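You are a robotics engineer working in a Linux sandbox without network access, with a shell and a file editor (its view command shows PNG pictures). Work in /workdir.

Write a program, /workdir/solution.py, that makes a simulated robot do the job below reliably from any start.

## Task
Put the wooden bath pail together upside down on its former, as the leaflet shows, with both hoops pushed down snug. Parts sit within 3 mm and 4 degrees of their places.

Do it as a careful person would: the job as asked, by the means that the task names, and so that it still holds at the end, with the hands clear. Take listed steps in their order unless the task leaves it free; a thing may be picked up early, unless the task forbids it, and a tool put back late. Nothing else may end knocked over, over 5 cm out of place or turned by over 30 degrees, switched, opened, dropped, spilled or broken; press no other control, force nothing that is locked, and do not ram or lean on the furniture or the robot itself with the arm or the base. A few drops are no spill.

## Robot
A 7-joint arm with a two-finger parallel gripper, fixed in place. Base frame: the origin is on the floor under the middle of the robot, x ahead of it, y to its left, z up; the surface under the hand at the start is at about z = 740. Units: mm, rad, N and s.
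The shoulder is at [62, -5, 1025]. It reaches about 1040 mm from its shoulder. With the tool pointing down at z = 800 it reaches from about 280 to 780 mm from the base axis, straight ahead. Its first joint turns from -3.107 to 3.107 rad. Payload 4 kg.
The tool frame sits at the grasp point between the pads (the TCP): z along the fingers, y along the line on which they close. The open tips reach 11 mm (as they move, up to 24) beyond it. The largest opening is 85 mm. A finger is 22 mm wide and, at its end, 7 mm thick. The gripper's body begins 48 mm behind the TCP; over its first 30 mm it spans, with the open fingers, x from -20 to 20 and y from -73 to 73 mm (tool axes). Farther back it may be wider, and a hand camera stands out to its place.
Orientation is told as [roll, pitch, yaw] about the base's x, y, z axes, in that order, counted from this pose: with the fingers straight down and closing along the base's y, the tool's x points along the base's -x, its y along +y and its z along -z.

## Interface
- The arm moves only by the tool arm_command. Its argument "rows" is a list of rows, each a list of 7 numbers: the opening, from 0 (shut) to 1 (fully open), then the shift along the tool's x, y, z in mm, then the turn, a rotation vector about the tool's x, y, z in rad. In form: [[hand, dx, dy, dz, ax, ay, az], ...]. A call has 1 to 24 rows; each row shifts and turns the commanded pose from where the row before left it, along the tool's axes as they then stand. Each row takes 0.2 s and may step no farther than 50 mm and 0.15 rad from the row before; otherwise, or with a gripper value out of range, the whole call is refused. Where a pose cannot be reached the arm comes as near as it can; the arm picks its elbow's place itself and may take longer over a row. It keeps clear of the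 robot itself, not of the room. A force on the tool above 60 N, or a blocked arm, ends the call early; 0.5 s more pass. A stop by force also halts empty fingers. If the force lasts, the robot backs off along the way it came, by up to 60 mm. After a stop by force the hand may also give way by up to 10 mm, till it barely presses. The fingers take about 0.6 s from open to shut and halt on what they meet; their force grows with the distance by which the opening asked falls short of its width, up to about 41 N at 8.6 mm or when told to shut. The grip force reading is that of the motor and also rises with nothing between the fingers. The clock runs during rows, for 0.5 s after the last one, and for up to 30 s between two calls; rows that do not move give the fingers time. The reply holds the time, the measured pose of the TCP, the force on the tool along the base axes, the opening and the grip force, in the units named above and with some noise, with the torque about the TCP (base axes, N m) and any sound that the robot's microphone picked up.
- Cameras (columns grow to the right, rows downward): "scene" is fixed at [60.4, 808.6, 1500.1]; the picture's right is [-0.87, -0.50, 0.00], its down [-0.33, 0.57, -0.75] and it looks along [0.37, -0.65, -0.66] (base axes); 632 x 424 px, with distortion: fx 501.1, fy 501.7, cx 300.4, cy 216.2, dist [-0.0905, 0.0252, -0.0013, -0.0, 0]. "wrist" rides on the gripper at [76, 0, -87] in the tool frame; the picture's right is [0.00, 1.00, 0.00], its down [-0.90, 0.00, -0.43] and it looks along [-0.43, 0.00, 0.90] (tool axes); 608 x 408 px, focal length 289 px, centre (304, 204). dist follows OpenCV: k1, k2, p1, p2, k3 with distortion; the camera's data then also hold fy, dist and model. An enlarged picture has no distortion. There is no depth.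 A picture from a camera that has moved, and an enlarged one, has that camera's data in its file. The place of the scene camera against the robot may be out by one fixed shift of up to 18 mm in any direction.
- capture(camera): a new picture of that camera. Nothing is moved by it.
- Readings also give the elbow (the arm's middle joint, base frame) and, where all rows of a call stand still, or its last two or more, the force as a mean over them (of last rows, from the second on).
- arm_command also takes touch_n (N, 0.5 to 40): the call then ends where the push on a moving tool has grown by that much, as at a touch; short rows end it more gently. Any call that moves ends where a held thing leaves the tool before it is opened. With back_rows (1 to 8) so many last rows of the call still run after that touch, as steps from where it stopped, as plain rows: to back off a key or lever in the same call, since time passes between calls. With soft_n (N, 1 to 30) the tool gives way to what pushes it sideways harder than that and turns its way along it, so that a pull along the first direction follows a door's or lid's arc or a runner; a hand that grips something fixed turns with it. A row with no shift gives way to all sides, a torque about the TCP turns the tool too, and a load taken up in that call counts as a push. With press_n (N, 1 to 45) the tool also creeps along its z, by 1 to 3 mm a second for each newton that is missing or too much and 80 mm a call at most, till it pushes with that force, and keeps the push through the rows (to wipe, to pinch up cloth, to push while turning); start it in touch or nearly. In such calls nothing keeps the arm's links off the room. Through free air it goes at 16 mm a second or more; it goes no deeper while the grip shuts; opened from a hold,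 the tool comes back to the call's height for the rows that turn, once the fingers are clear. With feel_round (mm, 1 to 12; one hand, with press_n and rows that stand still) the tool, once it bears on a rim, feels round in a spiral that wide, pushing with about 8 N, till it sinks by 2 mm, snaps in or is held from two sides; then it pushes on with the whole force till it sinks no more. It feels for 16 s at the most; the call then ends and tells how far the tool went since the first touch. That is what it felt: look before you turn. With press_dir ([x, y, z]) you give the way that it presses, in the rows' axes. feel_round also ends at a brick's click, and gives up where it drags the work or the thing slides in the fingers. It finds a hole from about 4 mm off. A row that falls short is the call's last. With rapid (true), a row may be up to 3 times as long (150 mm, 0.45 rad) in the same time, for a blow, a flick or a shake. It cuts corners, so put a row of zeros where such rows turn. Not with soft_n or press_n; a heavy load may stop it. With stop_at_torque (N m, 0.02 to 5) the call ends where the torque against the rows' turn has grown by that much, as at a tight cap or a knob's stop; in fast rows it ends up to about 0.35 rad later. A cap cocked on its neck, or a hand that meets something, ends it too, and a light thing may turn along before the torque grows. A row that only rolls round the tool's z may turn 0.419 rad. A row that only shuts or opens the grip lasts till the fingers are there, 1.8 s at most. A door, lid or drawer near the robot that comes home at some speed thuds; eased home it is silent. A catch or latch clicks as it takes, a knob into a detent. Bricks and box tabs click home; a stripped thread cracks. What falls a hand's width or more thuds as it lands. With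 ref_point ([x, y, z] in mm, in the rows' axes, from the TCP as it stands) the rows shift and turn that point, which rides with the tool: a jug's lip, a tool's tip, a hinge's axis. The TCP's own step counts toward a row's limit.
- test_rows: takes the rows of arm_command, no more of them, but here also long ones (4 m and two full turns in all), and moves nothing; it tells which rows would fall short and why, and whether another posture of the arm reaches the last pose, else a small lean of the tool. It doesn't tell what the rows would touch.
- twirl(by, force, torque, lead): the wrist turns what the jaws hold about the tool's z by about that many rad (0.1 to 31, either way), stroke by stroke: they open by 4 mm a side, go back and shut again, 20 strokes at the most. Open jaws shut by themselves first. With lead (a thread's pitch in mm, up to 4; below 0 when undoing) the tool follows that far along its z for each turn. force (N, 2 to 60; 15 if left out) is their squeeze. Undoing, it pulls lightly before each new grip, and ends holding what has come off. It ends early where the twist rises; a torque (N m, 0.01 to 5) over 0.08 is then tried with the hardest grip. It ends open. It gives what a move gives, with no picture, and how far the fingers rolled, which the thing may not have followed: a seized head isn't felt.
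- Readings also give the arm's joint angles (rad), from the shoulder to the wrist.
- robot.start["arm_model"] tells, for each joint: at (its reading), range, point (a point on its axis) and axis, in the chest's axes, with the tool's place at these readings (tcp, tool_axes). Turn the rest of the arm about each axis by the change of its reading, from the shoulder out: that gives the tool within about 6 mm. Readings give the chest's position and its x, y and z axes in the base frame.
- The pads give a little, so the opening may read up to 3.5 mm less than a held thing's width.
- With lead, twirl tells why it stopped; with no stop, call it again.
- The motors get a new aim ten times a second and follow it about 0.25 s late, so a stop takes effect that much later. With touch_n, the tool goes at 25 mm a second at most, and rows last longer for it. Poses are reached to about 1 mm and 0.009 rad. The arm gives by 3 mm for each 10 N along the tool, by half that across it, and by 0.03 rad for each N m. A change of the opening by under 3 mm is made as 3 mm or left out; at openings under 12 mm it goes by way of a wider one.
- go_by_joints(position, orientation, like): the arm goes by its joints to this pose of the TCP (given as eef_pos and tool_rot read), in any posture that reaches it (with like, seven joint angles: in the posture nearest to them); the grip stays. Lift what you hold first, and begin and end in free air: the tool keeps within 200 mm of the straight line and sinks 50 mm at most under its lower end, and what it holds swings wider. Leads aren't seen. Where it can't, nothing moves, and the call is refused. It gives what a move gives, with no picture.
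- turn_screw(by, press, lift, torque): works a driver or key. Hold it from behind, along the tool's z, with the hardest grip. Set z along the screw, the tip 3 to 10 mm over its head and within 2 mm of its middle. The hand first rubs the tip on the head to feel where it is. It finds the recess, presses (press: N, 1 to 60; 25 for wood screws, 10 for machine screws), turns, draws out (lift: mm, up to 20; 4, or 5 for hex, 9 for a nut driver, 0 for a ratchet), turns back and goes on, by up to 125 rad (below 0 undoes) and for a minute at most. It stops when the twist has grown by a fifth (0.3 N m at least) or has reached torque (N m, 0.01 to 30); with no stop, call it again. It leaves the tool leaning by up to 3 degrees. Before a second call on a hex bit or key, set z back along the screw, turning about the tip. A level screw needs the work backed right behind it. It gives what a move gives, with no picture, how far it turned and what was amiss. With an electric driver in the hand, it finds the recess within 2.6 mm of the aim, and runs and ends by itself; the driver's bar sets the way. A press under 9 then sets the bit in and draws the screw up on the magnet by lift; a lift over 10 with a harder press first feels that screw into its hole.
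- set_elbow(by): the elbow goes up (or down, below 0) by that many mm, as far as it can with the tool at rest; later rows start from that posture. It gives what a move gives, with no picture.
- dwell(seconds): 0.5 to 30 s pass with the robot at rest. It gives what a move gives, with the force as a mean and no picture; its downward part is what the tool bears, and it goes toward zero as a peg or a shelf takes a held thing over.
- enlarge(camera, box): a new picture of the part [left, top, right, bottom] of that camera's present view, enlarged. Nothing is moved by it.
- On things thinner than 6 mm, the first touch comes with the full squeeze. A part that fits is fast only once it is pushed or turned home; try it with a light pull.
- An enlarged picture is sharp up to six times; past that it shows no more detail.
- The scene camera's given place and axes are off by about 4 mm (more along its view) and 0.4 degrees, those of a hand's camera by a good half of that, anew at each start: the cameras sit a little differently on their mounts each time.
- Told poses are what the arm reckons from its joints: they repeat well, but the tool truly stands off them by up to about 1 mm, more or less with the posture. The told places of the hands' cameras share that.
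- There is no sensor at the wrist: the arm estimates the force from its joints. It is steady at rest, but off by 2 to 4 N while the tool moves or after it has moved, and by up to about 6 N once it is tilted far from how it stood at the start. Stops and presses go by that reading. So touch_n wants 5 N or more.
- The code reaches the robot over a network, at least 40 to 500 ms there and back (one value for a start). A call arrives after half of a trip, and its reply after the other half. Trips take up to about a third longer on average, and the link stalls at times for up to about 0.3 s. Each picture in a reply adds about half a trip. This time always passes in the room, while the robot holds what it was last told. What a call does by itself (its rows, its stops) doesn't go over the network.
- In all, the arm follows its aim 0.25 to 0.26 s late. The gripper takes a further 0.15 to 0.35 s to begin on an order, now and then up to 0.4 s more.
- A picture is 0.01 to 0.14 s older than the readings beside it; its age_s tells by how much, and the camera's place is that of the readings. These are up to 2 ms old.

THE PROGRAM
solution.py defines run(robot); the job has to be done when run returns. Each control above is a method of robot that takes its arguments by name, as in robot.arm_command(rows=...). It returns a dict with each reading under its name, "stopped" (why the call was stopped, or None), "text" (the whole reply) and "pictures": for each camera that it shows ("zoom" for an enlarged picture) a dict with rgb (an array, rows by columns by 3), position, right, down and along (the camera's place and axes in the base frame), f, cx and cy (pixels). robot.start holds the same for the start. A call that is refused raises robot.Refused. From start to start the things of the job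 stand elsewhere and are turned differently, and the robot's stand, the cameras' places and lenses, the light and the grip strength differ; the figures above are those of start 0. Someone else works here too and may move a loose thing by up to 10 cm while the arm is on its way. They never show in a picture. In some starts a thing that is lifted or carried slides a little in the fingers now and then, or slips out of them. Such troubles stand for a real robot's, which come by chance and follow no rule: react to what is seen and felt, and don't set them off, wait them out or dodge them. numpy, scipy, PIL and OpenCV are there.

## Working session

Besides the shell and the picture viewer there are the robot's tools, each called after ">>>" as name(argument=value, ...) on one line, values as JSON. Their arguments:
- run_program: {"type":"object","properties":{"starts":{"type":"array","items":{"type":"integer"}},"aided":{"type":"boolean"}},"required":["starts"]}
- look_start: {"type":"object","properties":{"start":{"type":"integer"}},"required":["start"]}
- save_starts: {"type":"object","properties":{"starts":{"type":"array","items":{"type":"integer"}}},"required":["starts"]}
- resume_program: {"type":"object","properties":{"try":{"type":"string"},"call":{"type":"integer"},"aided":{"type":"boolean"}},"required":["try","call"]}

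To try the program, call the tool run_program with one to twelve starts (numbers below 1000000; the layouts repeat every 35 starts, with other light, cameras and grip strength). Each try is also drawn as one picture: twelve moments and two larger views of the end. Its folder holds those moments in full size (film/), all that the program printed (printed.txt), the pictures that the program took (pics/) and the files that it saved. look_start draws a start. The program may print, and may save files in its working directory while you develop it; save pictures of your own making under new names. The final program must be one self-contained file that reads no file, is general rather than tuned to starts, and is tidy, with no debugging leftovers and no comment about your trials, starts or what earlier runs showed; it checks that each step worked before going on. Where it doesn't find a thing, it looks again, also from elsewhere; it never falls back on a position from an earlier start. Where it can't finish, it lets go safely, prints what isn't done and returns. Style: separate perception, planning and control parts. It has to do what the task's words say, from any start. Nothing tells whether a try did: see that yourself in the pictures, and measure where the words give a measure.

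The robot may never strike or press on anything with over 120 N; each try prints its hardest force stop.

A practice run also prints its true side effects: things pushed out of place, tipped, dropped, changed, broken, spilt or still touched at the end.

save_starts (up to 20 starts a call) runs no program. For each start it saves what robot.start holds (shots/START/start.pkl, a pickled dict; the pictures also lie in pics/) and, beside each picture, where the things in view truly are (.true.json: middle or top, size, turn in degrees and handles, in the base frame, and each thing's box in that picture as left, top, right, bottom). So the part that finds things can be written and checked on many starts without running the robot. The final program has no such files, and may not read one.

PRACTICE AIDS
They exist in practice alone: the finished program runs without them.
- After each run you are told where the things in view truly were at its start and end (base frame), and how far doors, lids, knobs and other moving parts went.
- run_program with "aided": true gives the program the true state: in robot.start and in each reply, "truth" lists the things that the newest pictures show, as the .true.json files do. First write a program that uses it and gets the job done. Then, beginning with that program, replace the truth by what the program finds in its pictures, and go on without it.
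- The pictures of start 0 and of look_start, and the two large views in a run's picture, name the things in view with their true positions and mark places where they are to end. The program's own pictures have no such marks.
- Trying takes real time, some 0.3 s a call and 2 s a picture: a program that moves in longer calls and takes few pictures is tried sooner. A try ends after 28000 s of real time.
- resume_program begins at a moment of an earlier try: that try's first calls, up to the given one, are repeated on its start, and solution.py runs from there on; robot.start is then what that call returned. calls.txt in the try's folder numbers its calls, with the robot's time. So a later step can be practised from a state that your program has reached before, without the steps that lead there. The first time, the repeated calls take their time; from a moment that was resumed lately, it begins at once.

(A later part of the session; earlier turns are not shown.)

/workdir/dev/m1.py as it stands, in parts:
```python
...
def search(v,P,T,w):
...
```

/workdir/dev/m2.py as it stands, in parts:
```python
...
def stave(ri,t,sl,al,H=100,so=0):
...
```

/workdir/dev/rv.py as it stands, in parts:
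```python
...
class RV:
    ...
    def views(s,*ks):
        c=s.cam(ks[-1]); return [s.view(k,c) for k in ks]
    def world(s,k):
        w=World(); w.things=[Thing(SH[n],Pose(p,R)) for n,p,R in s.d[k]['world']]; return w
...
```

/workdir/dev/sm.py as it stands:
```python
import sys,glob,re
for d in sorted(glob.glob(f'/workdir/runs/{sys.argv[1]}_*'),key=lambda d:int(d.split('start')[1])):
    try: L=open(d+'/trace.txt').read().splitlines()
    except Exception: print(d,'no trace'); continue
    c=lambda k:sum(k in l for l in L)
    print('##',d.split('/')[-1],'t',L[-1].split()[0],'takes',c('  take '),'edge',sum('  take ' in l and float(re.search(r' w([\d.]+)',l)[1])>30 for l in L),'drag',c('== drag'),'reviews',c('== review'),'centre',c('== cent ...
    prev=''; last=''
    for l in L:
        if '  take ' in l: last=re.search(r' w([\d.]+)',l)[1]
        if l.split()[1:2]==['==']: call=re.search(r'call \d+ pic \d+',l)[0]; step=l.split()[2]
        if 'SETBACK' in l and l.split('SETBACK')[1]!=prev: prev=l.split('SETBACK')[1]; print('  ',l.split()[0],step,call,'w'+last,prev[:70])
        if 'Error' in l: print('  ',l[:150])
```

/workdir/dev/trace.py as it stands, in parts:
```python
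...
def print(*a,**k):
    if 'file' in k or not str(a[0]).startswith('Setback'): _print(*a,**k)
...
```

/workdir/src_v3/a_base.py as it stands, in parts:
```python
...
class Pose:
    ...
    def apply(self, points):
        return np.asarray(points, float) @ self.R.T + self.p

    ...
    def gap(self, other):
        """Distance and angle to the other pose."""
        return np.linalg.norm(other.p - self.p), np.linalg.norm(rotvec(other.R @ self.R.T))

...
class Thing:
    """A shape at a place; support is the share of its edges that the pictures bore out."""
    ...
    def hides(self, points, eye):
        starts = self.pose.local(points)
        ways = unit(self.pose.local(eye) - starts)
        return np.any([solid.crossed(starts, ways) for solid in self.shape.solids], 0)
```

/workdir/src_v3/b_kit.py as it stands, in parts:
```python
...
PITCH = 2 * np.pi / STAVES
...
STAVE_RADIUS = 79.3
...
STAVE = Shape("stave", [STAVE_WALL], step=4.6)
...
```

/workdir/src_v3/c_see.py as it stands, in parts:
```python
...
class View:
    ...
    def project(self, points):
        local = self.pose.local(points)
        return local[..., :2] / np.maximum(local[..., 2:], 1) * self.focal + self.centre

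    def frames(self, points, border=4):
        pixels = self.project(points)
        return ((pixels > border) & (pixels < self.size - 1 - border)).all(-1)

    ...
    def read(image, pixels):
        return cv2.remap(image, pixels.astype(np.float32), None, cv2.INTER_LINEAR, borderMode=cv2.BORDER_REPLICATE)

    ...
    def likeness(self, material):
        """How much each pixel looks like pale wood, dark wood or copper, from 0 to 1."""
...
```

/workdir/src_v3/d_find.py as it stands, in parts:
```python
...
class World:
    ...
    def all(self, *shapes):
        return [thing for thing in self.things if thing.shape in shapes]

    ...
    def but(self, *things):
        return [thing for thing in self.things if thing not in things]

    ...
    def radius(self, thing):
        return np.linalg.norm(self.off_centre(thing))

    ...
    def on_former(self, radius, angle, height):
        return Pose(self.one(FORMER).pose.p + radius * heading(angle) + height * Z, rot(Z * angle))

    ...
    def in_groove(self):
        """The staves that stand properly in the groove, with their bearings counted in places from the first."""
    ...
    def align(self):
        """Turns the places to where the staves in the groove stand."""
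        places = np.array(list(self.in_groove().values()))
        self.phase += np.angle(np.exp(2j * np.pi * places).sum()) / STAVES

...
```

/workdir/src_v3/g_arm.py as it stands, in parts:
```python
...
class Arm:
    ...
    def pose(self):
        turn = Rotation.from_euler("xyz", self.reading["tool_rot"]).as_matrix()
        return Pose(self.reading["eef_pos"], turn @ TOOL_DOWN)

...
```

```bash
cd /workdir && grep -l "pale" dev/*.py /tmp/*.py 2>/dev/null; cat dev/ds.py dev/top.py | head -60; cat dev/t8.py; cat dev/h1.py dev/v1.py
```

```text
import sys,glob,pickle,time; sys.path.insert(0,'/workdir/dev')
from show import *
exec(''.join(open(f).read() for f in sorted(glob.glob('/workdir/src/*.py'))))
np.set_printoptions(suppress=True,linewidth=170,precision=2)
def raw(start,name='d1.pkl'):
    d=pickle.load(open(sorted(glob.glob(f'/workdir/runs/*_start{start}/{name}'))[-1],'rb'))
    for v in d['views']: v['pic']['rgb']=cv2.imdecode(v['pic']['rgb'],1)
    return d
STARTS=[3,5,9,25,10,18,20,21,26,27,29,33,15,19]
class DS:
    def __init__(s,start,name='d1.pkl'):
        d=raw(start,name); s.truth=d['truth']; v0=d['views'][0]
        s.cam=Camera(dict(v0['pic'],f=289.4,cx=304,cy=204),Pose(v0['p'],v0['R'])); s.cam.told=Pose(*d['told'])
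        s.views=[]
        for v in d['views']:
            w=View(v['pic'],s.cam,v['w']); w.tag=v['tag']; s.views.append(w)
    def V(s,*tags): return [v for v in s.views if v.tag in tags]
    def T(s,n): return [t for t in s.truth if n in t['name']]
    def C(s,n): return np.array(s.T(n)[0]['centre'],float)
def draw(view,things,k=2,others=(),crop=True,pad=30):
    im=cv2.resize(view.colour.astype(np.uint8),None,fx=k,fy=k,interpolation=cv2.INTER_CUBIC); U=[]
    for t in things:
        seen=view.visible_edges(t,[o for o in list(things)+list(others) if o is not t])
        u=(view.project(t.pose.apply(t.shape.edges[seen,0]))+0.5)*k-0.5; U.append(u)
        for p in u: cv2.circle(im,(int(round(p[0]*8)),int(round(p[1]*8))),10,(0,0,255),-1,cv2.LINE_AA,3)
    U=np.vstack(U) if U else []
    if crop and len(U):
        a=np.maximum(U.min(0)-pad,0).astype(int); b=(U.max(0)+pad).astype(int); im=im[a[1]:b[1],a[0]:b[0]]
    return im
def setup(s):
    d=DS(s); F=d.C('former')
    d.f=fit(Thing(FORMER,Pose(np.r_[F[:2],758])),d.V('former'),ON_TOP_ROUND,(9,7,5,4,3,2,1.5,1,0.7,0.7),calibrate=True)
    R=d.T('rack')[0]; d.r=fit(Thing(RACK,Pose(np.r_[R['centre'][:2],746],rot(Z*deg(R['yaw'])))),d.V('over','rack'),ON_TOP)
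    d.h=find_round(THIN_HOOP,d.V('thin'),d.C('thin')[:2],30,[746])
    d.S=[]
    for t in d.T('pail stave'):
        if all(np.linalg.norm(np.subtract(t['centre'],o['centre']))>3 for o in d.S): d.S.append(t)
    return d
def judge(d,found,only=None):
    out=[]; used=set()
    for t in d.S:
        if only and not only(t): continue
        if not found: out.append(f"MISS{t['centre']}"); continue
        k=int(np.argmin([np.linalg.norm(f.pose.p-t['centre']) for f in found])); f=found[k]; e=np.linalg.norm(f.pose.p-t['centre'])
        tilt=np.degrees(angle_between(f.pose.z,Z))
        if e>12: out.append(f"MISS{t['centre']}t{t['tilt']}"); continue
        used.add(k); bad=e>2.5 or abs(tilt-t['tilt'])>2.5 or (t['tilt']<3 and abs(wrap(bearing(f.pose.x)-deg(t['yaw'])))>deg(4))
        out.append(f"{'BAD' if bad else ''}{f.support:.2f}"+(f"(e{e:.1f} t{tilt:.0f}/{t['tilt']})" if bad or t['tilt']>3 else ''))
    return ' '.join(out+[f'EXTRA{f.pose.p.round()}{f.support:.2f}' for k,f in enumerate(found) if k not in used])
def top(things,extra=(),k=1.1,x0=330,y0=-80,W=700,H=520):
    im=np.full((int(H*k),int(W*k),3),255,np.uint8); P=lambda p:np.column_stack([(y0+W-p[:,1])*k,(x0+H-p[:,0])*k]).astype(int)
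    for r in (700,733):
        for u in P(np.array([60,0,0])+r*heading(np.arange(-1,1.2,0.01))): cv2.circle(im,tuple(map(int,u)),0,(0,160,0),-1)
    for t in things:
        col=(200,0,0) if t.shape in HOOP_SEATS else (90,90,90) if t.shape is not STAVE else (0,0,255) if t.pose.x[2]>-0.2 else (255,0,255)
        for u in P(t.pose.apply(np.vstack([s.edges(1.5,4)[:,0] for s in t.shape.solids]))): cv2.circle(im,tuple(map(int,u)),0,col,-1)
        if t.shape is STAVE: cv2.circle(im,tuple(map(int,P(t.pose.apply([[0,0,42]]))[0])),4,col,-1)
    for pts in extra:
        for u in P(pts): cv2.circle(im,tuple(map(int,u)),0,(0,150,150),-1)
    return im
exec(open('/workdir/dev/ds.py').read())
st=pickle.load(open('/workdir/shots/0/start.pkl','rb')); kin=Kinematics(st); q=np.array(st['joint angles'])
SH={x.name:x for x in (FORMER,RACK,TRAY,THIN_HOOP,BROAD_HOOP,BOTTOM,STAVE)}
for s in eval(sys.argv[1]):
    w=World(); w.things=[Thing(SH[n],Pose(p,R)) for n,p,R in pickle.load(open(f'/workdir/dev/w{s}.pkl','rb'))]; P=Planner(kin,w,lambda:q)
    t=time.time(); b=w.one(BOTTOM); w.put(Thing(PEDESTAL,Pose(b.pose.p)))
    g=next(P.free_grips(bottom_grips(b),w.obstacles(b)),None); w.forget(b)
    o=[s,'B',g and round(g.way.cost,1),g and bool(P.first_free(bottom_ways(w,g.held),hand_points(22),w.obstacles(),0.3))]
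    w.put(Thing(BOTTOM,w.on_former(0,0,80)))
    for k in range(24):
        if not w.loose(): break
        r=P.next_stave()
        if not r: o.append(f'STUCK{len(w.loose())}'); break
        x,g=r
        if isinstance(g,Way): d=g.goal.p-g.poses[2].p; w.put(x.at(x.pose.shifted(d)),x); o.append(f'drag{d[:2].round()}'); continue
        w.forget(x); way=P.setting_down(g.held,g.opening); y=Thing(STAVE,way.goal@g.held); a=w.radius(y)<90
        y=w.put(y.at(y.pose.shifted(-Z*(w.height(y)-50 if a else 0.8))))
        o.append(('s' if a else f'[{"E" if g.width>30 else "F"}{"" if y.pose.z[2]>.9 else "lay"}{np.degrees(angle_between(x.pose.z,Z)):.0f} c{g.way.cost:.1f}]')+(f'{np.degrees(angle_between(x.pose.z,Z)):.0f}' if a and x.pose.z[2]<0.99 else ''))
    for sh in HOOP_SEATS:
        h=w.one(sh); g=next(P.free_grips(hoop_grips(h),w.obstacles(h)),None); w.forget(h)
        o+=['H',g and round(g.way.cost,1),g and bool(P.first_free(hoop_ways(w,g.held),hand_points(14),w.obstacles(*w.all(STAVE)),0.3))]
        w.put(Thing(sh,w.on_former(0,0,HOOP_SEATS[sh])))
    for sh in HOOP_SEATS:
        h=w.one(sh); o.append(''.join('p' if P.first_free(pushing_ways(w,h,a,HOOP_SEATS[sh]+sh.bounds[1][2]-3),hand_points(0),w.obstacles(h,*w.all(STAVE)),0.3) else '-' for a in deg([0,90,180,270])))
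    cam=Camera(st['pictures']['wrist'],Pose(st['eef_pos'],TOOL_DOWN)); c=w.on_former(0,0,50).p
    L=P.looks(viewpoints(cam,c,270,deg(50)*np.array([.85,1])),cam,hand_points(85),3,deg(50))
    o.append([round(np.degrees(bearing((l.goal@cam.told).p-c))) for l in L])
    print(*o,f'{time.time()-t:.0f}s',flush=True)
exec(open('/workdir/dev/rv.py').read().split("if __name__")[0])
if len(sys.argv)>3: exec(open(sys.argv[3]).read())
kind=sys.argv[1]; rng=np.random.default_rng(0); rows=[]
for d in sorted(glob.glob(f'/workdir/runs/{sys.argv[2]}_*')):
    L=open(d+'/trace.txt').read()
    import re
    ks=[int(m) for m in re.findall(r'== (?:set_stave_down|lay_hoop|lay_bottom) call \d+ pic (\d+)',L)]
    if not ks: continue
    r=RV(d.split('/')[-1])
    if d.endswith('021_start2'): ks.append(21)
    ks=[k for k in ks if k<len(r.d) and r.d[k]['load'] and (kind in r.d[k]['load'][0] or kind in('face','edge') and r.d[k]['load'][0]=='stave' and (r.d[k]['w']>30)==(kind=='edge'))]
    if kind=='face': ks=ks[::3]
    for k in ks:
        v=r.view(k); l=r.load(k); h=l.at(v.tool@l.pose); O=r.world(k).things
        key={'stave':'pail stave','thin hoop':'thin','broad hoop':'broad','bottom':'bottom'}[l.shape.name]
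        mid=Z*{'thin hoop':6,'broad hoop':10,'bottom':5}.get(l.shape.name,0); crit=-50*Z if l.shape is STAVE else mid
        T=min((np.array(x['centre']) for x in r.d[k]['truth'] if key in x['name']),key=lambda c:np.linalg.norm(c-h.pose.apply(mid)))
        t0=time.time(); ref=find_in_hand(h,v,O); dt=time.time()-t0; out=[]
        tips=v.tool.apply((tip_reach(r.d[k]['w'])-5)*Z)
        for a in ((4,-9,16,-28) if kind!='bottom' else (6,-15,35,-60)):
            g=h.at(h.pose.turned(v.tool.y*deg(a),tips).shifted(v.tool.R@[rng.uniform(-2,2),0,rng.uniform(-4,1)]))
            s=find_in_hand(g,v,O); out.append(np.linalg.norm(s.pose.apply(crit)-ref.pose.apply(crit)))
        e=lambda t:np.linalg.norm(t.pose.apply(mid)-T)
        rows.append([e(h),e(ref),ref.support,*out,dt])
        if kind!='face' or max(out)>4 or e(ref)>2.5: print(d.split('start')[1],k,f'prior {e(h):.1f} fit {e(ref):.1f} s{ref.support:.2f} t{np.degrees(angle_between(ref.pose.z,Z)):.1f}',np.round(out,1))
rows=np.array(rows); print(len(rows),'mean',rows.mean(0),'bad',(rows[:,3:7]>3).mean(0))
import os
PA=float(os.environ.get('PA',0.3)); PP=float(os.environ.get('PP',0.008)); LE=int(os.environ.get('LE',20))
STAVE_ENDS = Shape("stave", [STAVE_WALL], least=LE)
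def find_in_hand(held, view, others):
    """The held thing as the view shows it; it may have slid or turned between the pads."""
    shape = STAVE_ENDS if held.shape is STAVE else held.shape
    axes, pads = view.tool.R, view.tool.apply(17 * Z)
    firm = fit(Thing(shape, held.pose), [view], (0.4, 0.3, 0.4, 0.006, 0.006, 0.006), NEAR, others, axes)
    widest = 100 if shape is BOTTOM else 32
    fits = [fit(Thing(shape, held.pose.turned(view.tool.y * turn, pads).shifted(view.tool.z * out)),
                [view], (4, 0.6, 4, 0.03, 0.06, 0.02), FAR[2:], others, axes)
            for turn, out in product(deg(np.arange(-widest, widest + 1, 4)), (0, 4))]
    def merit(seen):
        slide = np.linalg.norm(seen.pose.apply(held.pose.local(pads)) - pads)
        return seen.support - PA * min(seen.pose.gap(held.pose)[1],0.25) - PP * slide - 0.04 * (seen is not firm)
    seen = max([firm, *fits], key=merit)
    return Thing(held.shape, seen.pose, seen.support)
```

```bash
cd /workdir && cat > dev/p1.py <<'EOF'
exec(open('/workdir/dev/rv.py').read().split("if __name__")[0])
import re
def pal(stave,views,others):
    pts=stave.pose.apply(STAVE.core); out=[]
    top=pts[:,2]>pts[:,2].max()-6
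    for v in views:
        if not hasattr(v,'pale'): v.pale=v.likeness('pale')
        seen=v.frames(pts)
        for o in (v.fingers,*others):
            if seen.any(): seen[seen]=~o.hides(pts[seen],v.pose.p)
        l=v.read(v.pale,v.project(pts)[None])[0]
        out.append([l[seen].sum(),seen.sum(),l[seen&top].sum(),(seen&top).sum()])
    o=np.array(out,float)
    ok=o[:,1]>10; ok2=o[:,3]>4
    if not ok.any() or not ok2.any(): return None
    return [o[:,0].sum()/o[:,1].sum(), (o[ok,0]/o[ok,1]).min(), o[:,2].sum()/o[:,3].sum(), (o[ok2,2]/o[ok2,3]).min()]
R={'ring':[],'stand':[],'lie':[],'gap':[],'gap2':[]}
for d in sorted(glob.glob('/workdir/runs/02[12]_*'))[int(sys.argv[1])::2]:
    L=open(d+'/trace.txt').read()
    if not re.search('== review',L): continue
    r=RV(d.split('/')[-1]); ks=[int(m) for m in re.findall(r'== review call \d+ pic (\d+)',L)]
    if len(ks)>14: ks=ks[:5]+ks[5:-1:len(ks)//8]+ks[-1:]
    for k in ks:
        if k+5>len(r.d): continue
        vs=r.views(k,k+1,k+2); w=r.world(k+4); tr=np.array([x['centre'] for j in range(3) for x in r.d[k+j]['truth'] if 'pail stave' in x['name']]+[[0,0,0]])
        if r.d[k]['load']: continue
        for s in w.all(STAVE):
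            if sum(v.frames(s.pose.p[None],30)[0] for v in vs)==3 and np.linalg.norm(tr-s.pose.p,axis=1).min()<3:
                p=pal(s,vs,w.but(s))
                if p:
                    R['ring' if w.radius(s)<85 else 'stand' if s.pose.z[2]>.8 else 'lie'].append(p)
                    if p[0]<0.6: print(d[-11:],k,s.pose.p,round(s.pose.z[2],2),np.round(p,2))
        w.align() if w.in_groove() else 0
        for n in range(10):
            s=Thing(STAVE,w.on_former(STAVE_RADIUS,w.phase+n*PITCH,50))
            if sum(v.frames(s.pose.p[None],30)[0] for v in vs)==3 and np.linalg.norm(tr-s.pose.p,axis=1).min()>35:
                p=pal(s,vs,[o for o in w.things if o.shape is not STAVE or o.pose.gap(s.pose)[0]>25])
                if p: R['gap2' if (np.linalg.norm(np.unique(tr,axis=0)-s.pose.p,axis=1)<55).sum()>=2 else 'gap'].append(p)
for k,v in R.items():
    if v: print(k,len(v)); print(np.percentile(v,[0,5,50,95,100],axis=0).T)
EOF
(python dev/p1.py 0 > /tmp/o0 2>&1 & python dev/p1.py 1 > /tmp/o1 2>&1; wait); cat /tmp/o0 /tmp/o1
```

```text
/021_start0 8 [400.71 239.1  796.29] 1.0 [0.46 0.11 0.96 0.93]
/021_start0 8 [377.79 426.36 796.39] 1.0 [0.44 0.1  0.98 0.94]
/021_start0 8 [369.62 488.8  796.35] 1.0 [0.42 0.1  0.96 0.91]
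/021_start0 8 [429.3  495.88 796.3 ] 1.0 [0.5  0.12 0.98 0.96]
/021_start0 8 [437.13 433.72 796.52] 1.0 [0.45 0.13 1.   0.99]
/021_start0 8 [460.52 246.67 796.15] 1.0 [0.4  0.13 0.97 0.93]
/021_start0 8 [452.21 308.59 796.14] 1.0 [0.33 0.12 0.98 0.95]
/021_start0 8 [385.48 364.   796.38] 1.0 [0.46 0.1  0.96 0.91]
/021_start0 8 [393.21 301.36 796.15] 1.0 [0.45 0.1  0.96 0.91]
/021_start0 73 [471.84 -18.69 807.65] 1.0 [0.34 0.1  0.79 0.38]
/021_start0 73 [394.81  34.58 807.67] 1.0 [0.31 0.21 0.78 0.36]
/021_start0 73 [425.05  -3.55 807.6 ] 1.0 [0.21 0.09 0.75 0.3 ]
021_start10 8 [468.38 351.88 795.58] 1.0 [0.23 0.1  0.94 0.89]
021_start10 8 [470.96 414.71 795.51] 1.0 [0.24 0.09 0.91 0.84]
021_start10 8 [465.56 289.07 795.54] 1.0 [0.22 0.1  0.93 0.88]
021_start10 8 [462.61 226.28 795.63] 1.0 [0.22 0.09 0.93 0.87]
021_start10 8 [523.18 223.34 795.51] 1.0 [0.53 0.11 0.98 0.95]
021_start10 8 [525.53 286.43 795.6 ] 1.0 [0.53 0.11 0.97 0.96]
021_start10 8 [528.3  349.31 795.62] 1.0 [0.56 0.11 0.97 0.96]
021_start10 8 [531.02 411.92 795.52] 1.0 [0.59 0.11 0.95 0.92]
021_start10 61 [651.98  14.43 808.  ] 1.0 [0.24 0.09 0.94 0.85]
021_start10 61 [607.06  29.96 807.98] 1.0 [0.49 0.44 0.94 0.84]
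021_start10 102 [ 606.6  -128.55  807.81] 1.0 [0.52 0.34 0.83 0.5 ]
021_start10 102 [ 652.97 -111.87  807.67] 1.0 [0.26 0.16 0.92 0.75]
021_start10 102 [680.85 -72.51 807.63] 1.0 [0.38 0.16 1.   1.  ]
021_start10 102 [681.84 -24.09 807.76] 1.0 [0.26 0.09 0.94 0.81]
021_start10 102 [653.36  15.79 807.75] 1.0 [0.37 0.22 0.96 0.9 ]
/021_start3 8 [479.44 347.49 796.46] 1.0 [0.35 0.28 0.98 0.94]
/021_start3 8 [479.84 284.65 796.79] 1.0 [0.37 0.33 0.98 0.94]
/021_start3 8 [478.96 473.01 796.46] 1.0 [0.37 0.34 0.99 0.98]
/021_start3 85 [598.89  47.6  807.87] 1.0 [0.26 0.18 0.95 0.82]
/021_start3 85 [626.71  86.89 807.72] 1.0 [0.32 0.15 0.98 0.94]
/021_start3 85 [628.24 136.11 807.8 ] 1.0 [0.22 0.05 0.83 0.46]
/021_start3 85 [600.85 177.41 807.93] 1.0 [0.33 0.08 0.92 0.75]
/021_start3 85 [505.52  49.58 807.84] 1.0 [0.52 0.32 0.8  0.48]
/021_start5 8 [418.66 435.54 795.87] 1.0 [0.26 0.09 0.92 0.84]
/021_start5 8 [419.04 310.04 795.8 ] 1.0 [0.23 0.09 0.93 0.85]
/021_start5 8 [418.79 372.86 795.84] 1.0 [0.25 0.1  0.95 0.9 ]
/021_start5 8 [419.41 247.11 795.94] 1.0 [0.22 0.1  0.95 0.92]
/021_start5 8 [419.74 184.12 795.8 ] 1.0 [0.23 0.1  0.94 0.88]
/021_start5 8 [479.05 310.14 795.95] 1.0 [0.53 0.12 0.97 0.96]
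/021_start5 8 [478.77 373.08 795.88] 1.0 [0.57 0.12 0.97 0.96]
/021_start5 42 [418.98 435.38 795.58] 1.0 [0.42 0.09 0.94 0.87]
/021_start5 42 [419.4  372.72 795.68] 1.0 [0.39 0.09 0.93 0.84]
/021_start5 42 [478.41 377.17 795.64] 1.0 [0.4  0.12 0.99 0.97]
/021_start8 8 [488.6  353.64 795.32] 1.0 [0.47 0.35 0.98 0.95]
/021_start8 8 [492.41 290.81 795.38] 1.0 [0.53 0.43 0.98 0.95]
/021_start8 8 [480.01 479.41 795.02] 1.0 [0.53 0.49 0.99 0.98]
/021_start8 70 [488.6  353.64 795.32] 1.0 [0.58 0.12 0.93 0.82]
/021_start8 81 [581.01  33.6  807.83] 1.0 [0.56 0.32 0.83 0.52]
/021_start8 81 [608.87  73.9  807.84] 1.0 [0.3  0.02 0.68 0.05]
/022_start1 9 [428.57 395.42 795.34] 1.0 [0.2  0.11 0.98 0.97]
/022_start1 9 [429.05 332.87 795.28] 1.0 [0.18 0.12 0.96 0.94]
/022_start1 9 [368.87 584.38 795.44] 1.0 [0.36 0.09 0.92 0.79]
/022_start1 9 [428.92 458.77 795.51] 1.0 [0.26 0.11 0.98 0.96]
/022_start1 9 [428.98 521.81 795.43] 1.0 [0.32 0.11 0.98 0.95]
/022_start1 9 [428.95 584.38 795.32] 1.0 [0.24 0.11 0.96 0.91]
/022_start1 9 [368.86 333.03 795.43] 1.0 [0.33 0.09 0.92 0.87]
/022_start1 9 [368.94 458.86 795.49] 1.0 [0.38 0.09 0.93 0.82]
/022_start1 9 [368.77 395.7  795.5 ] 1.0 [0.35 0.09 0.92 0.83]
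/022_start1 87 [508.51  83.41 808.24] 1.0 [0.39 0.05 0.67 0.09]
/022_start1 87 [433.74 139.   808.29] 1.0 [0.16 0.07 0.67 0.06]
/022_start1 87 [463.28  98.44 808.27] 1.0 [0.16 0.   0.55 0.  ]
022_start19 9 [581.75 301.59 795.98] 1.0 [0.24 0.13 0.8  0.42]
022_start19 9 [585.69 238.91 796.04] 1.0 [0.35 0.22 0.98 0.95]
022_start19 9 [521.41 297.76 795.74] 1.0 [0.51 0.13 0.96 0.92]
022_start19 9 [524.76 235.87 795.84] 1.0 [0.52 0.14 0.99 0.96]
022_start19 9 [573.21 426.91 795.73] 1.0 [0.48 0.2  0.98 0.95]
022_start19 9 [569.1  489.82 795.97] 1.0 [0.51 0.2  0.98 0.96]
022_start19 50 [513.56 423.24 795.78] 1.0 [0.46 0.17 0.99 0.97]
022_start20 9 [549.36 236.17 796.43] 1.0 [0.55 0.11 0.93 0.82]
022_start20 9 [551.84 300.12 796.38] 1.0 [0.32 0.12 0.99 0.98]
022_start20 9 [551.74 362.15 796.07] 1.0 [0.35 0.12 0.98 0.96]
022_start20 9 [552.64 425.39 796.94] 1.0 [0.36 0.12 0.97 0.95]
022_start20 90 [549.36 236.17 796.43] 1.0 [0.52 0.09 0.7  0.31]
022_start20 93 [549.36 236.17 796.43] 1.0 [0.49 0.14 0.6  0.19]
022_start20 114 [658.7  126.68 807.41] 1.0 [0.39 0.31 0.97 0.95]
022_start29 9 [467.35 410.18 796.37] 1.0 [0.55 0.14 0.99 0.96]
022_start29 9 [465.17 473.7  795.75] 1.0 [0.37 0.14 0.99 0.98]
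022_start29 42 [617.54 101.71 807.98] 1.0 [0.43 0.   0.62 0.  ]
022_start29 42 [646.07 140.69 807.84] 1.0 [0.29 0.   0.63 0.  ]
022_start29 42 [644.94 193.14 810.76] 0.99 [0.23 0.12 0.69 0.48]
022_start29 47 [465.17 473.7  795.75] 1.0 [0.39 0.07 0.7  0.09]
022_start29 52 [465.17 473.7  795.75] 1.0 [0.49 0.33 0.99 0.96]
022_start29 57 [465.17 473.7  795.75] 1.0 [0.41 0.16 0.72 0.17]
022_start29 62 [465.17 473.7  795.75] 1.0 [0.49 0.44 0.99 0.96]
022_start29 107 [465.17 473.7  795.75] 1.0 [0.4  0.12 0.7  0.11]
/022_start5 9 [478.89 373.03 795.94] 1.0 [0.38 0.12 0.98 0.96]
/022_start5 9 [419.37 247.17 796.06] 1.0 [0.46 0.09 0.94 0.87]
/022_start5 9 [418.99 372.95 796.02] 1.0 [0.45 0.09 0.94 0.85]
/022_start5 9 [419.1  310.24 796.04] 1.0 [0.42 0.09 0.93 0.84]
/022_start5 9 [418.98 435.73 795.92] 1.0 [0.44 0.09 0.94 0.83]
/022_start5 9 [478.61 310.31 796.08] 1.0 [0.35 0.12 0.99 0.96]
/022_start5 9 [419.47 184.38 795.99] 1.0 [0.46 0.07 0.88 0.79]
/022_start5 39 [479.02 373.03 795.83] 1.0 [0.51 0.44 0.99 0.96]
/022_start5 47 [612.   -67.99 808.02] 1.0 [0.29 0.12 0.66 0.24]
/022_start5 47 [641.61 -27.75 808.08] 1.0 [0.27 0.25 0.87 0.75]
/022_start5 73 [612.42  60.14 807.98] 1.0 [0.05 0.02 0.41 0.38]
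/022_start5 214 [426.71 287.82 795.44] 0.8 [0.39 0.09 0.87 0.63]
/022_start5 232 [565.12 -83.61 808.01] 1.0 [0.19 0.09 0.92 0.8 ]
/022_start5 281 [641.17  19.85 807.78] 1.0 [0.33 0.28 0.9  0.68]
/022_start5 281 [611.85 -68.29 807.91] 1.0 [0.39 0.34 0.92 0.76]
/022_start5 281 [641.56 -27.62 807.85] 1.0 [0.42 0.36 0.99 0.98]
/022_start5 281 [565.64 -84.01 807.71] 1.0 [0.42 0.14 0.97 0.93]
/022_start5 304 [565.64 -84.01 807.71] 1.0 [0.53 0.23 0.62 0.43]
/022_start5 304 [641.25  19.93 807.67] 1.0 [0.18 0.07 0.92 0.79]
/022_start5 304 [613.47  59.62 807.73] 1.0 [0.17 0.06 0.85 0.56]
/022_start5 304 [567.04  75.05 807.6 ] 1.0 [0.38 0.26 0.94 0.89]
/022_start5 304 [641.66 -27.16 807.76] 1.0 [0.28 0.24 1.   0.99]
/022_start5 316 [613.19  60.02 807.85] 1.0 [0.29 0.23 0.83 0.51]
/022_start5 316 [566.77  75.42 807.73] 1.0 [0.35 0.3  0.86 0.61]
ring 98
[[0.05 0.19 0.65 0.9  0.94]
 [0.   0.04 0.32 0.5  0.73]
 [0.41 0.66 0.85 0.99 1.  ]
 [0.   0.09 0.61 0.98 1.  ]]
stand 99
[[0.18 0.23 0.46 0.69 0.85]
 [0.07 0.09 0.12 0.43 0.8 ]
 [0.6  0.8  0.97 0.99 1.  ]
 [0.09 0.41 0.94 0.98 0.99]]
lie 40
[[0.6  0.75 0.96 0.99 1.  ]
 [0.26 0.27 0.92 0.99 1.  ]
 [0.65 0.74 0.96 0.99 1.  ]
 [0.12 0.27 0.92 0.98 1.  ]]
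gap 14
[[0.   0.   0.02 0.11 0.18]
 [0.   0.   0.   0.05 0.08]
 [0.   0.   0.04 0.41 0.43]
 [0.   0.   0.   0.11 0.29]]
gap2 2
[[0.02 0.03 0.03 0.03 0.03]
 [0.   0.   0.01 0.01 0.02]
 [0.1  0.1  0.1  0.1  0.1 ]
 [0.   0.   0.02 0.03 0.03]]
/021_start1 8 [429.03 459.52 793.27] 1.0 [0.16 0.11 0.81 0.46]
/021_start1 8 [367.8  333.29 793.63] 1.0 [0.17 0.1  0.83 0.5 ]
/021_start1 8 [368.65 459.88 793.5 ] 1.0 [0.23 0.11 0.83 0.56]
/021_start1 8 [369.54 586.5  793.28] 1.0 [0.41 0.1  0.95 0.89]
/021_start1 8 [367.9  396.44 793.55] 1.0 [0.16 0.1  0.78 0.38]
/021_start1 8 [429.95 586.11 793.25] 1.0 [0.24 0.16 0.96 0.92]
/021_start1 8 [429.56 522.81 793.34] 1.0 [0.25 0.17 0.98 0.95]
/021_start1 58 [369.54 586.5  793.28] 1.0 [0.36 0.01 0.71 0.35]
/021_start1 68 [367.9  396.44 793.55] 1.0 [0.03 0.   0.35 0.09]
/021_start1 87 [556.02  98.18 807.89] 1.0 [0.43 0.2  0.75 0.33]
/021_start1 87 [584.47 138.82 806.81] 1.0 [0.19 0.   0.68 0.  ]
/021_start1 87 [554.28 227.33 806.48] 1.0 [0.33 0.05 0.79 0.41]
/021_start1 87 [507.8  242.49 806.89] 1.0 [0.44 0.36 0.97 0.95]
/021_start1 87 [584.84 187.84 806.86] 1.0 [0.13 0.   0.67 0.  ]
/021_start1 145 [585.82 137.94 807.81] 1.0 [0.18 0.   0.35 0.  ]
/021_start1 145 [510.55 241.89 806.26] 1.0 [0.3  0.29 0.6  0.56]
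/021_start1 145 [463.37 229.1  806.88] 1.0 [0.49 0.31 0.84 0.54]
/021_start1 145 [433.05 138.97 807.62] 1.0 [0.44 0.4  0.86 0.76]
/021_start1 145 [461.84  97.92 807.2 ] 1.0 [0.38 0.23 0.8  0.4 ]
/021_start1 145 [585.22 185.92 807.17] 1.0 [0.01 0.   0.01 0.  ]
/021_start2 8 [415.94 380.25 795.86] 1.0 [0.46 0.09 0.9  0.77]
/021_start2 8 [411.93 443.14 795.43] 1.0 [0.43 0.09 0.85 0.77]
/021_start2 8 [471.82 446.54 795.34] 1.0 [0.55 0.11 0.93 0.79]
/021_start2 8 [475.58 383.65 795.56] 1.0 [0.5  0.11 0.91 0.74]
/021_start2 8 [483.44 258.41 795.98] 1.0 [0.36 0.12 0.95 0.91]
/021_start2 8 [487.15 195.65 795.97] 1.0 [0.38 0.12 0.94 0.89]
/021_start2 8 [419.55 317.37 795.86] 1.0 [0.45 0.09 0.92 0.81]
/021_start2 8 [423.47 254.85 796.06] 1.0 [0.44 0.1  0.95 0.9 ]
/021_start2 8 [427.31 191.95 796.12] 1.0 [0.44 0.1  0.93 0.89]
/021_start2 33 [415.94 380.25 795.86] 1.0 [0.12 0.06 0.95 0.92]
/021_start2 33 [411.93 443.14 795.43] 1.0 [0.14 0.1  0.95 0.91]
/021_start2 33 [472.02 446.78 795.69] 1.0 [0.31 0.13 0.96 0.92]
/021_start2 33 [475.96 384.26 796.06] 1.0 [0.29 0.13 0.98 0.96]
/021_start2 67 [412.07 443.18 795.97] 1.0 [0.46 0.1  0.95 0.92]
/021_start2 67 [472.12 447.07 796.03] 1.0 [0.32 0.13 0.94 0.86]
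/021_start2 84 [475.96 384.26 796.06] 1.0 [0.42 0.12 0.97 0.95]
/021_start2 84 [412.07 443.18 795.97] 1.0 [0.46 0.11 0.98 0.94]
/021_start2 84 [472.04 446.91 796.07] 1.0 [0.47 0.14 0.98 0.96]
/021_start2 141 [475.96 384.26 796.06] 1.0 [0.32 0.2  0.84 0.76]
/021_start2 141 [472.14 446.79 795.25] 1.0 [0.34 0.28 0.96 0.92]
/021_start2 243 [472.15 446.68 795.62] 1.0 [0.49 0.37 0.95 0.9 ]
/021_start2 359 [487.15 195.65 795.97] 1.0 [0.3  0.1  0.93 0.83]
/021_start2 359 [427.31 191.95 796.12] 1.0 [0.4  0.08 0.84 0.7 ]
/021_start6 8 [510.16 187.34 796.24] 1.0 [0.51 0.12 0.98 0.95]
/021_start6 8 [584.99 434.52 795.93] 1.0 [0.56 0.17 0.96 0.95]
/021_start6 8 [521.65 375.35 796.06] 1.0 [0.45 0.12 0.97 0.95]
/021_start6 8 [525.18 438.1  796.07] 1.0 [0.44 0.12 0.95 0.93]
/021_start6 8 [577.45 308.74 795.9 ] 1.0 [0.49 0.18 0.97 0.96]
/021_start6 8 [573.76 246.27 796.  ] 1.0 [0.44 0.18 0.98 0.95]
/021_start6 8 [569.94 183.43 796.16] 1.0 [0.42 0.18 0.99 0.96]
/021_start6 8 [513.91 249.81 795.98] 1.0 [0.44 0.12 0.98 0.96]
/021_start6 8 [517.6  312.74 796.07] 1.0 [0.42 0.11 0.97 0.96]
/021_start6 77 [624.07 -73.9  807.76] 1.0 [0.28 0.21 0.99 0.96]
/021_start6 77 [669.69 -59.02 807.65] 1.0 [0.32 0.16 1.   1.  ]
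/021_start6 77 [698.14 -19.34 807.69] 1.0 [0.4  0.35 0.98 0.96]
/021_start6 77 [698.98  31.55 807.84] 1.0 [0.43 0.13 1.   1.  ]
/021_start9 8 [346.81 391.25 796.49] 1.0 [0.22 0.09 0.91 0.81]
/021_start9 8 [364.72 140.91 796.29] 1.0 [0.27 0.14 0.94 0.85]
/021_start9 8 [415.41 270.54 796.3 ] 1.0 [0.31 0.11 0.72 0.19]
/021_start9 8 [410.76 333.05 796.28] 1.0 [0.58 0.11 0.98 0.96]
/021_start9 8 [406.31 395.55 796.33] 1.0 [0.6  0.11 0.96 0.93]
/021_start9 8 [424.56 144.91 796.13] 1.0 [0.53 0.16 0.98 0.95]
/021_start9 8 [357.93 229.05 796.43] 1.0 [0.25 0.09 0.92 0.81]
/021_start9 102 [ 459.46 -119.15  807.99] 1.0 [0.4  0.09 0.72 0.24]
/021_start9 102 [382.78 -63.63 808.02] 1.0 [0.27 0.14 0.77 0.32]
/021_start9 102 [ 411.53 -104.05  808.17] 1.0 [0.18 0.   0.58 0.  ]
022_start16 9 [507.24 183.95 796.28] 1.0 [0.31 0.17 0.99 0.96]
022_start16 9 [507.65 246.43 796.87] 1.0 [0.29 0.17 0.99 0.97]
022_start16 9 [509.58 372.4  796.85] 1.0 [0.28 0.17 0.98 0.96]
022_start16 9 [509.43 434.9  796.45] 1.0 [0.33 0.17 0.98 0.96]
/022_start2 9 [472.05 446.51 795.46] 1.0 [0.42 0.22 0.93 0.84]
/022_start2 9 [475.86 383.84 795.62] 1.0 [0.42 0.23 0.96 0.91]
/022_start2 9 [483.51 258.13 796.07] 1.0 [0.34 0.23 0.98 0.96]
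/022_start2 9 [487.29 195.53 796.34] 1.0 [0.37 0.26 0.98 0.96]
/022_start2 88 [515.01 -48.69 807.95] 1.0 [0.32 0.18 0.99 0.96]
/022_start2 88 [543.27  -9.36 807.72] 1.0 [0.36 0.15 0.99 0.97]
/022_start2 88 [543.82  39.35 807.54] 1.0 [0.24 0.09 0.94 0.83]
/022_start2 88 [515.03  80.52 807.39] 1.0 [0.57 0.52 0.98 0.95]
022_start21 9 [533.56 388.31 796.  ] 1.0 [0.53 0.2  0.98 0.94]
022_start21 9 [473.81 385.04 795.9 ] 1.0 [0.45 0.12 0.98 0.93]
022_start21 9 [477.29 322.25 796.18] 1.0 [0.46 0.13 0.98 0.96]
022_start21 9 [540.56 262.85 796.12] 1.0 [0.43 0.22 0.97 0.96]
022_start21 9 [544.01 200.06 796.03] 1.0 [0.38 0.22 0.97 0.93]
022_start21 9 [547.67 137.1  795.98] 1.0 [0.53 0.23 0.96 0.9 ]
022_start21 9 [480.72 259.59 796.06] 1.0 [0.44 0.13 0.97 0.96]
022_start21 9 [484.23 196.57 796.02] 1.0 [0.45 0.13 0.97 0.93]
/022_start4 9 [526.34 358.62 796.7 ] 1.0 [0.44 0.14 0.99 0.96]
/022_start4 9 [524.23 295.89 796.69] 1.0 [0.47 0.13 0.99 0.96]
/022_start4 9 [528.61 421.43 796.04] 1.0 [0.51 0.13 0.99 0.99]
/022_start4 9 [532.24 547.26 795.53] 1.0 [0.58 0.13 0.97 0.96]
/022_start4 96 [615.31  33.33 808.06] 1.0 [0.4  0.34 1.   1.  ]
/022_start4 96 [689.38  86.53 807.76] 1.0 [0.53 0.52 1.   0.99]
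/022_start4 96 [688.93 136.62 807.75] 1.0 [0.46 0.21 1.   1.  ]
/022_start8 9 [476.37 542.4  795.58] 1.0 [0.49 0.16 0.98 0.95]
/022_start8 9 [488.   353.81 795.95] 1.0 [0.36 0.14 0.99 0.96]
/022_start8 9 [491.88 291.07 795.94] 1.0 [0.4  0.14 0.98 0.94]
/022_start8 9 [480.18 479.57 795.87] 1.0 [0.42 0.15 0.99 0.96]
/022_start8 76 [608.75  72.4  807.74] 1.0 [0.32 0.02 0.69 0.03]
/022_start8 76 [609.06 121.07 807.58] 1.0 [0.27 0.02 0.68 0.02]
/022_start8 76 [581.58 161.6  807.6 ] 1.0 [0.56 0.3  0.91 0.73]
ring 87
[[0.01 0.21 0.77 0.93 0.99]
 [0.   0.01 0.35 0.65 0.98]
 [0.01 0.68 0.89 1.   1.  ]
 [0.   0.01 0.71 1.   1.  ]]
stand 95
[[0.03 0.17 0.44 0.69 0.7 ]
 [0.   0.08 0.13 0.29 0.37]
 [0.35 0.8  0.97 0.99 0.99]
 [0.09 0.44 0.94 0.97 0.99]]
lie 21
[[0.88 0.89 0.97 1.   1.  ]
 [0.58 0.71 0.95 1.   1.  ]
 [0.79 0.89 0.97 1.   1.  ]
 [0.06 0.71 0.95 1.   1.  ]]
gap 39
[[0.   0.   0.01 0.04 0.07]
 [0.   0.   0.   0.   0.  ]
 [0.   0.   0.01 0.08 0.1 ]
 [0.   0.   0.   0.   0.01]]
```

```bash
cd /workdir && sed -e "s/v.pale=v.likeness('pale')/v.pale=hue(v)/" -e "/if p\[0\]<0.6: print/d" dev/p1.py | sed '2a def hue(v):\n    red, green, _ = np.moveaxis(cv2.GaussianBlur(v.colour, (0, 0), 0.8) + 3, 2, 0)\n    return np.interp(np.log(red/green), (-0.08, -0.02, 0.16, 0.26), (0, 1, 1, 0)).astype(np.float32)' > dev/p2.py
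(python dev/p2.py 0 > /tmp/o0 2>&1 & python dev/p2.py 1 > /tmp/o1 2>&1; wait); cat /tmp/o0 /tmp/o1 | awk 'NR<70' | grep -v "^ \[.*\]\]XX" | paste - - - - - | sed 's/  */ /g'
```

```text
ring 98	[[0.07 0.27 0.76 0.94 0.96]	 [0.01 0.08 0.36 0.6 0.86]	 [0.51 0.71 0.91 1. 1. ]	 [0.02 0.34 0.74 1. 1. ]]
stand 99	[[0.23 0.25 0.53 0.73 0.86]	 [0.09 0.1 0.13 0.45 0.81]	 [0.81 0.88 0.98 1. 1. ]	 [0.44 0.69 0.96 0.99 1. ]]
lie 40	[[0.71 0.81 0.98 1. 1. ]	 [0.31 0.52 0.94 1. 1. ]	 [0.76 0.8 0.98 1. 1. ]	 [0.17 0.52 0.93 1. 1. ]]
gap 14	[[0. 0.01 0.05 0.17 0.21]	 [0. 0. 0. 0.07 0.11]	 [0. 0. 0.09 0.47 0.53]	 [0. 0. 0. 0.19 0.31]]
gap2 2	[[0.06 0.06 0.07 0.08 0.08]	 [0. 0. 0.02 0.03 0.03]	 [0.14 0.15 0.16 0.17 0.18]	 [0. 0. 0.03 0.06 0.06]]
ring 87	[[0.03 0.46 0.85 0.95 1. ]	 [0. 0.12 0.45 0.74 0.99]	 [0.04 0.72 0.93 1. 1. ]	 [0. 0.18 0.79 1. 1. ]]
stand 95	[[0.13 0.27 0.54 0.72 0.83]	 [0.02 0.1 0.15 0.42 0.59]	 [0.62 0.88 0.98 0.99 1. ]	 [0.5 0.72 0.96 0.98 1. ]]
lie 21	[[0.93 0.97 1. 1. 1. ]	 [0.75 0.91 0.99 1. 1. ]	 [0.86 0.95 1. 1. 1. ]	 [0.35 0.9 0.99 1. 1. ]]
gap 39	[[0. 0. 0.08 0.37 0.66]	 [0. 0. 0.01 0.07 0.48]	 [0. 0. 0.12 0.52 0.74]	 [0. 0. 0. 0.05 0.32]]
```

```bash
cd /workdir && cat dev/slips.py; for r in 018 021 022; do python dev/sm.py $r | grep -i "##\|slipped" | cut -c1-110; done
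```

```text
import sys,glob,re,numpy as np
def vec(s): return np.array([float(x) for x in re.findall(r'-?\d+\.?\d*',s)])
for d in sorted(sum([glob.glob(f'/workdir/runs/{r}_*') for r in sys.argv[1:]],[]),key=lambda d:(int(d.split('start')[1]),d)):
    L=open(d+'/trace.txt').read().splitlines(); o=[]; n=0
    for l in L:
        if '  take ' in l: w=float(re.search(r' w([\d.]+)',l)[1]); t0=int(l.split()[0]); n+=1; k='E' if w>30 else 'F' if 9<w<9.5 else 'B' if w==10 else 'H'
        if 'STOP' in l and 'left the tool' in l: o.append(f"#{n}{k}:OUT@{int(l.split()[0])}s+{int(l.split()[0])-t0},z{vec(l.split('pose is')[-1] if 'pose is' in l else l[-70:])[2]:.0f}")
        if 'inhand' in l and '|e' in l:
            e=vec(re.search(r'\|e\[(.*?)\]',l)[1]); dd=vec(l.split(' d ')[1])
            if k=='F' and (dd[2]+e[2]>3.2 or abs(dd[4])>2.5) or k=='E' and abs(dd[4])>3 or k in 'HB' and (abs(dd[4])>3 or np.abs(dd[:3]).max()>4): o.append(f"#{n}{k}:z{dd[2]+e[2]:.1f},x{dd[0]:.0f},r{dd[4]:.0f}")
    print(d.split('/')[-1],n,*o)
## 018_start2 t 574 takes 0 edge 0 drag 0 reviews 4 centre 0 joints 0
   67 review_staves call 25 pic 12 w  the stave slipped out of the fingers
## 018_start5 t 509 takes 0 edge 0 drag 0 reviews 4 centre 0 joints 0
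   231 review_staves call 64 pic 23 w  the stave slipped out of the fingers
## 018_start7 t 310 takes 0 edge 0 drag 0 reviews 4 centre 0 joints 0
   95 review_staves call 26 pic 12 w  the stave slipped out of the fingers
## 018_start9 t 731 takes 0 edge 0 drag 0 reviews 9 centre 0 joints 1
## 018_start10 t 46 takes 0 edge 0 drag 0 reviews 1 centre 0 joints 0
## 018_start11 t 623 takes 0 edge 0 drag 0 reviews 5 centre 0 joints 0
   106 review_staves call 27 pic 12 w  the stave slipped out of the fingers
## 018_start13 t 49 takes 0 edge 0 drag 0 reviews 1 centre 0 joints 0
## 018_start17 t 487 takes 0 edge 0 drag 0 reviews 5 centre 0 joints 0
   79 review_staves call 25 pic 12 w  the stave slipped out of the fingers
## 018_start20 t 634 takes 0 edge 0 drag 0 reviews 5 centre 0 joints 0
   305 review_staves call 34 pic 16 w  the stave slipped out of the fingers
## 018_start21 t 750 takes 0 edge 0 drag 0 reviews 13 centre 0 joints 0
   82 review_staves call 25 pic 12 w  the stave slipped out of the fingers
## 018_start32 t 661 takes 0 edge 0 drag 0 reviews 7 centre 0 joints 0
   115 review_staves call 24 pic 12 w  the stave slipped out of the fingers
## 018_start33 t 618 takes 0 edge 0 drag 0 reviews 3 centre 0 joints 0
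## 021_start0 t 749 takes 14 edge 1 drag 0 reviews 4 centre 1 joints 0
## 021_start1 t 1055 takes 16 edge 2 drag 0 reviews 6 centre 2 joints 0
## 021_start2 t 1435 takes 1 edge 0 drag 0 reviews 30 centre 0 joints 0
## 021_start3 t 727 takes 15 edge 2 drag 1 reviews 7 centre 1 joints 0
## 021_start4 t 129 takes 0 edge 0 drag 0 reviews 0 centre 0 joints 0
## 021_start5 t 891 takes 14 edge 3 drag 0 reviews 35 centre 1 joints 0
   253 move_stave call 143 pic 41 w9.3  the stave slipped out of the fingers
## 021_start6 t 697 takes 14 edge 1 drag 0 reviews 4 centre 2 joints 0
## 021_start8 t 644 takes 12 edge 1 drag 0 reviews 4 centre 2 joints 0
## 021_start9 t 905 takes 17 edge 3 drag 0 reviews 8 centre 1 joints 0
## 021_start10 t 843 takes 18 edge 5 drag 0 reviews 10 centre 2 joints 0
   516 move_stave call 299 pic 81 w51.3  the stave slipped out of the fingers
## 022_start1 t 869 takes 15 edge 2 drag 0 reviews 5 centre 3 joints 0
## 022_start2 t 766 takes 15 edge 2 drag 0 reviews 5 centre 3 joints 0
## 022_start4 t 814 takes 16 edge 3 drag 0 reviews 7 centre 2 joints 1
   493 move_stave call 274 pic 75 w52.0  the stave slipped out of the fingers
## 022_start5 t 1848 takes 23 edge 8 drag 0 reviews 52 centre 1 joints 0
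   230 move_stave call 126 pic 38 w9.3  the stave slipped out of the fingers
## 022_start8 t 795 takes 14 edge 1 drag 0 reviews 4 centre 1 joints 0
## 022_start16 t 735 takes 15 edge 2 drag 0 reviews 5 centre 1 joints 2
## 022_start19 t 1928 takes 38 edge 26 drag 2 reviews 70 centre 1 joints 0
   370 move_stave call 198 pic 60 w9.3  the stave slipped out of the fingers
   1334 set_stave_down call 725 pic 235 w50.7  the stave slipped out of the fingers
   1446 set_stave_down call 777 pic 256 w52.0  the stave slipped out of the fingers
   1928 set_stave_down call 1018 pic 347 w50.7  the stave slipped out of the fingers
## 022_start20 t 937 takes 18 edge 5 drag 0 reviews 13 centre 1 joints 0
   573 set_stave_down call 311 pic 89 w51.1  the stave slipped out of the fingers
## 022_start21 t 1017 takes 19 edge 6 drag 0 reviews 11 centre 1 joints 0
## 022_start29 t 3268 takes 78 edge 73 drag 0 reviews 76 centre 1 joints 0
   980 move_stave call 528 pic 135 w52.0  the stave slipped out of the fingers
```

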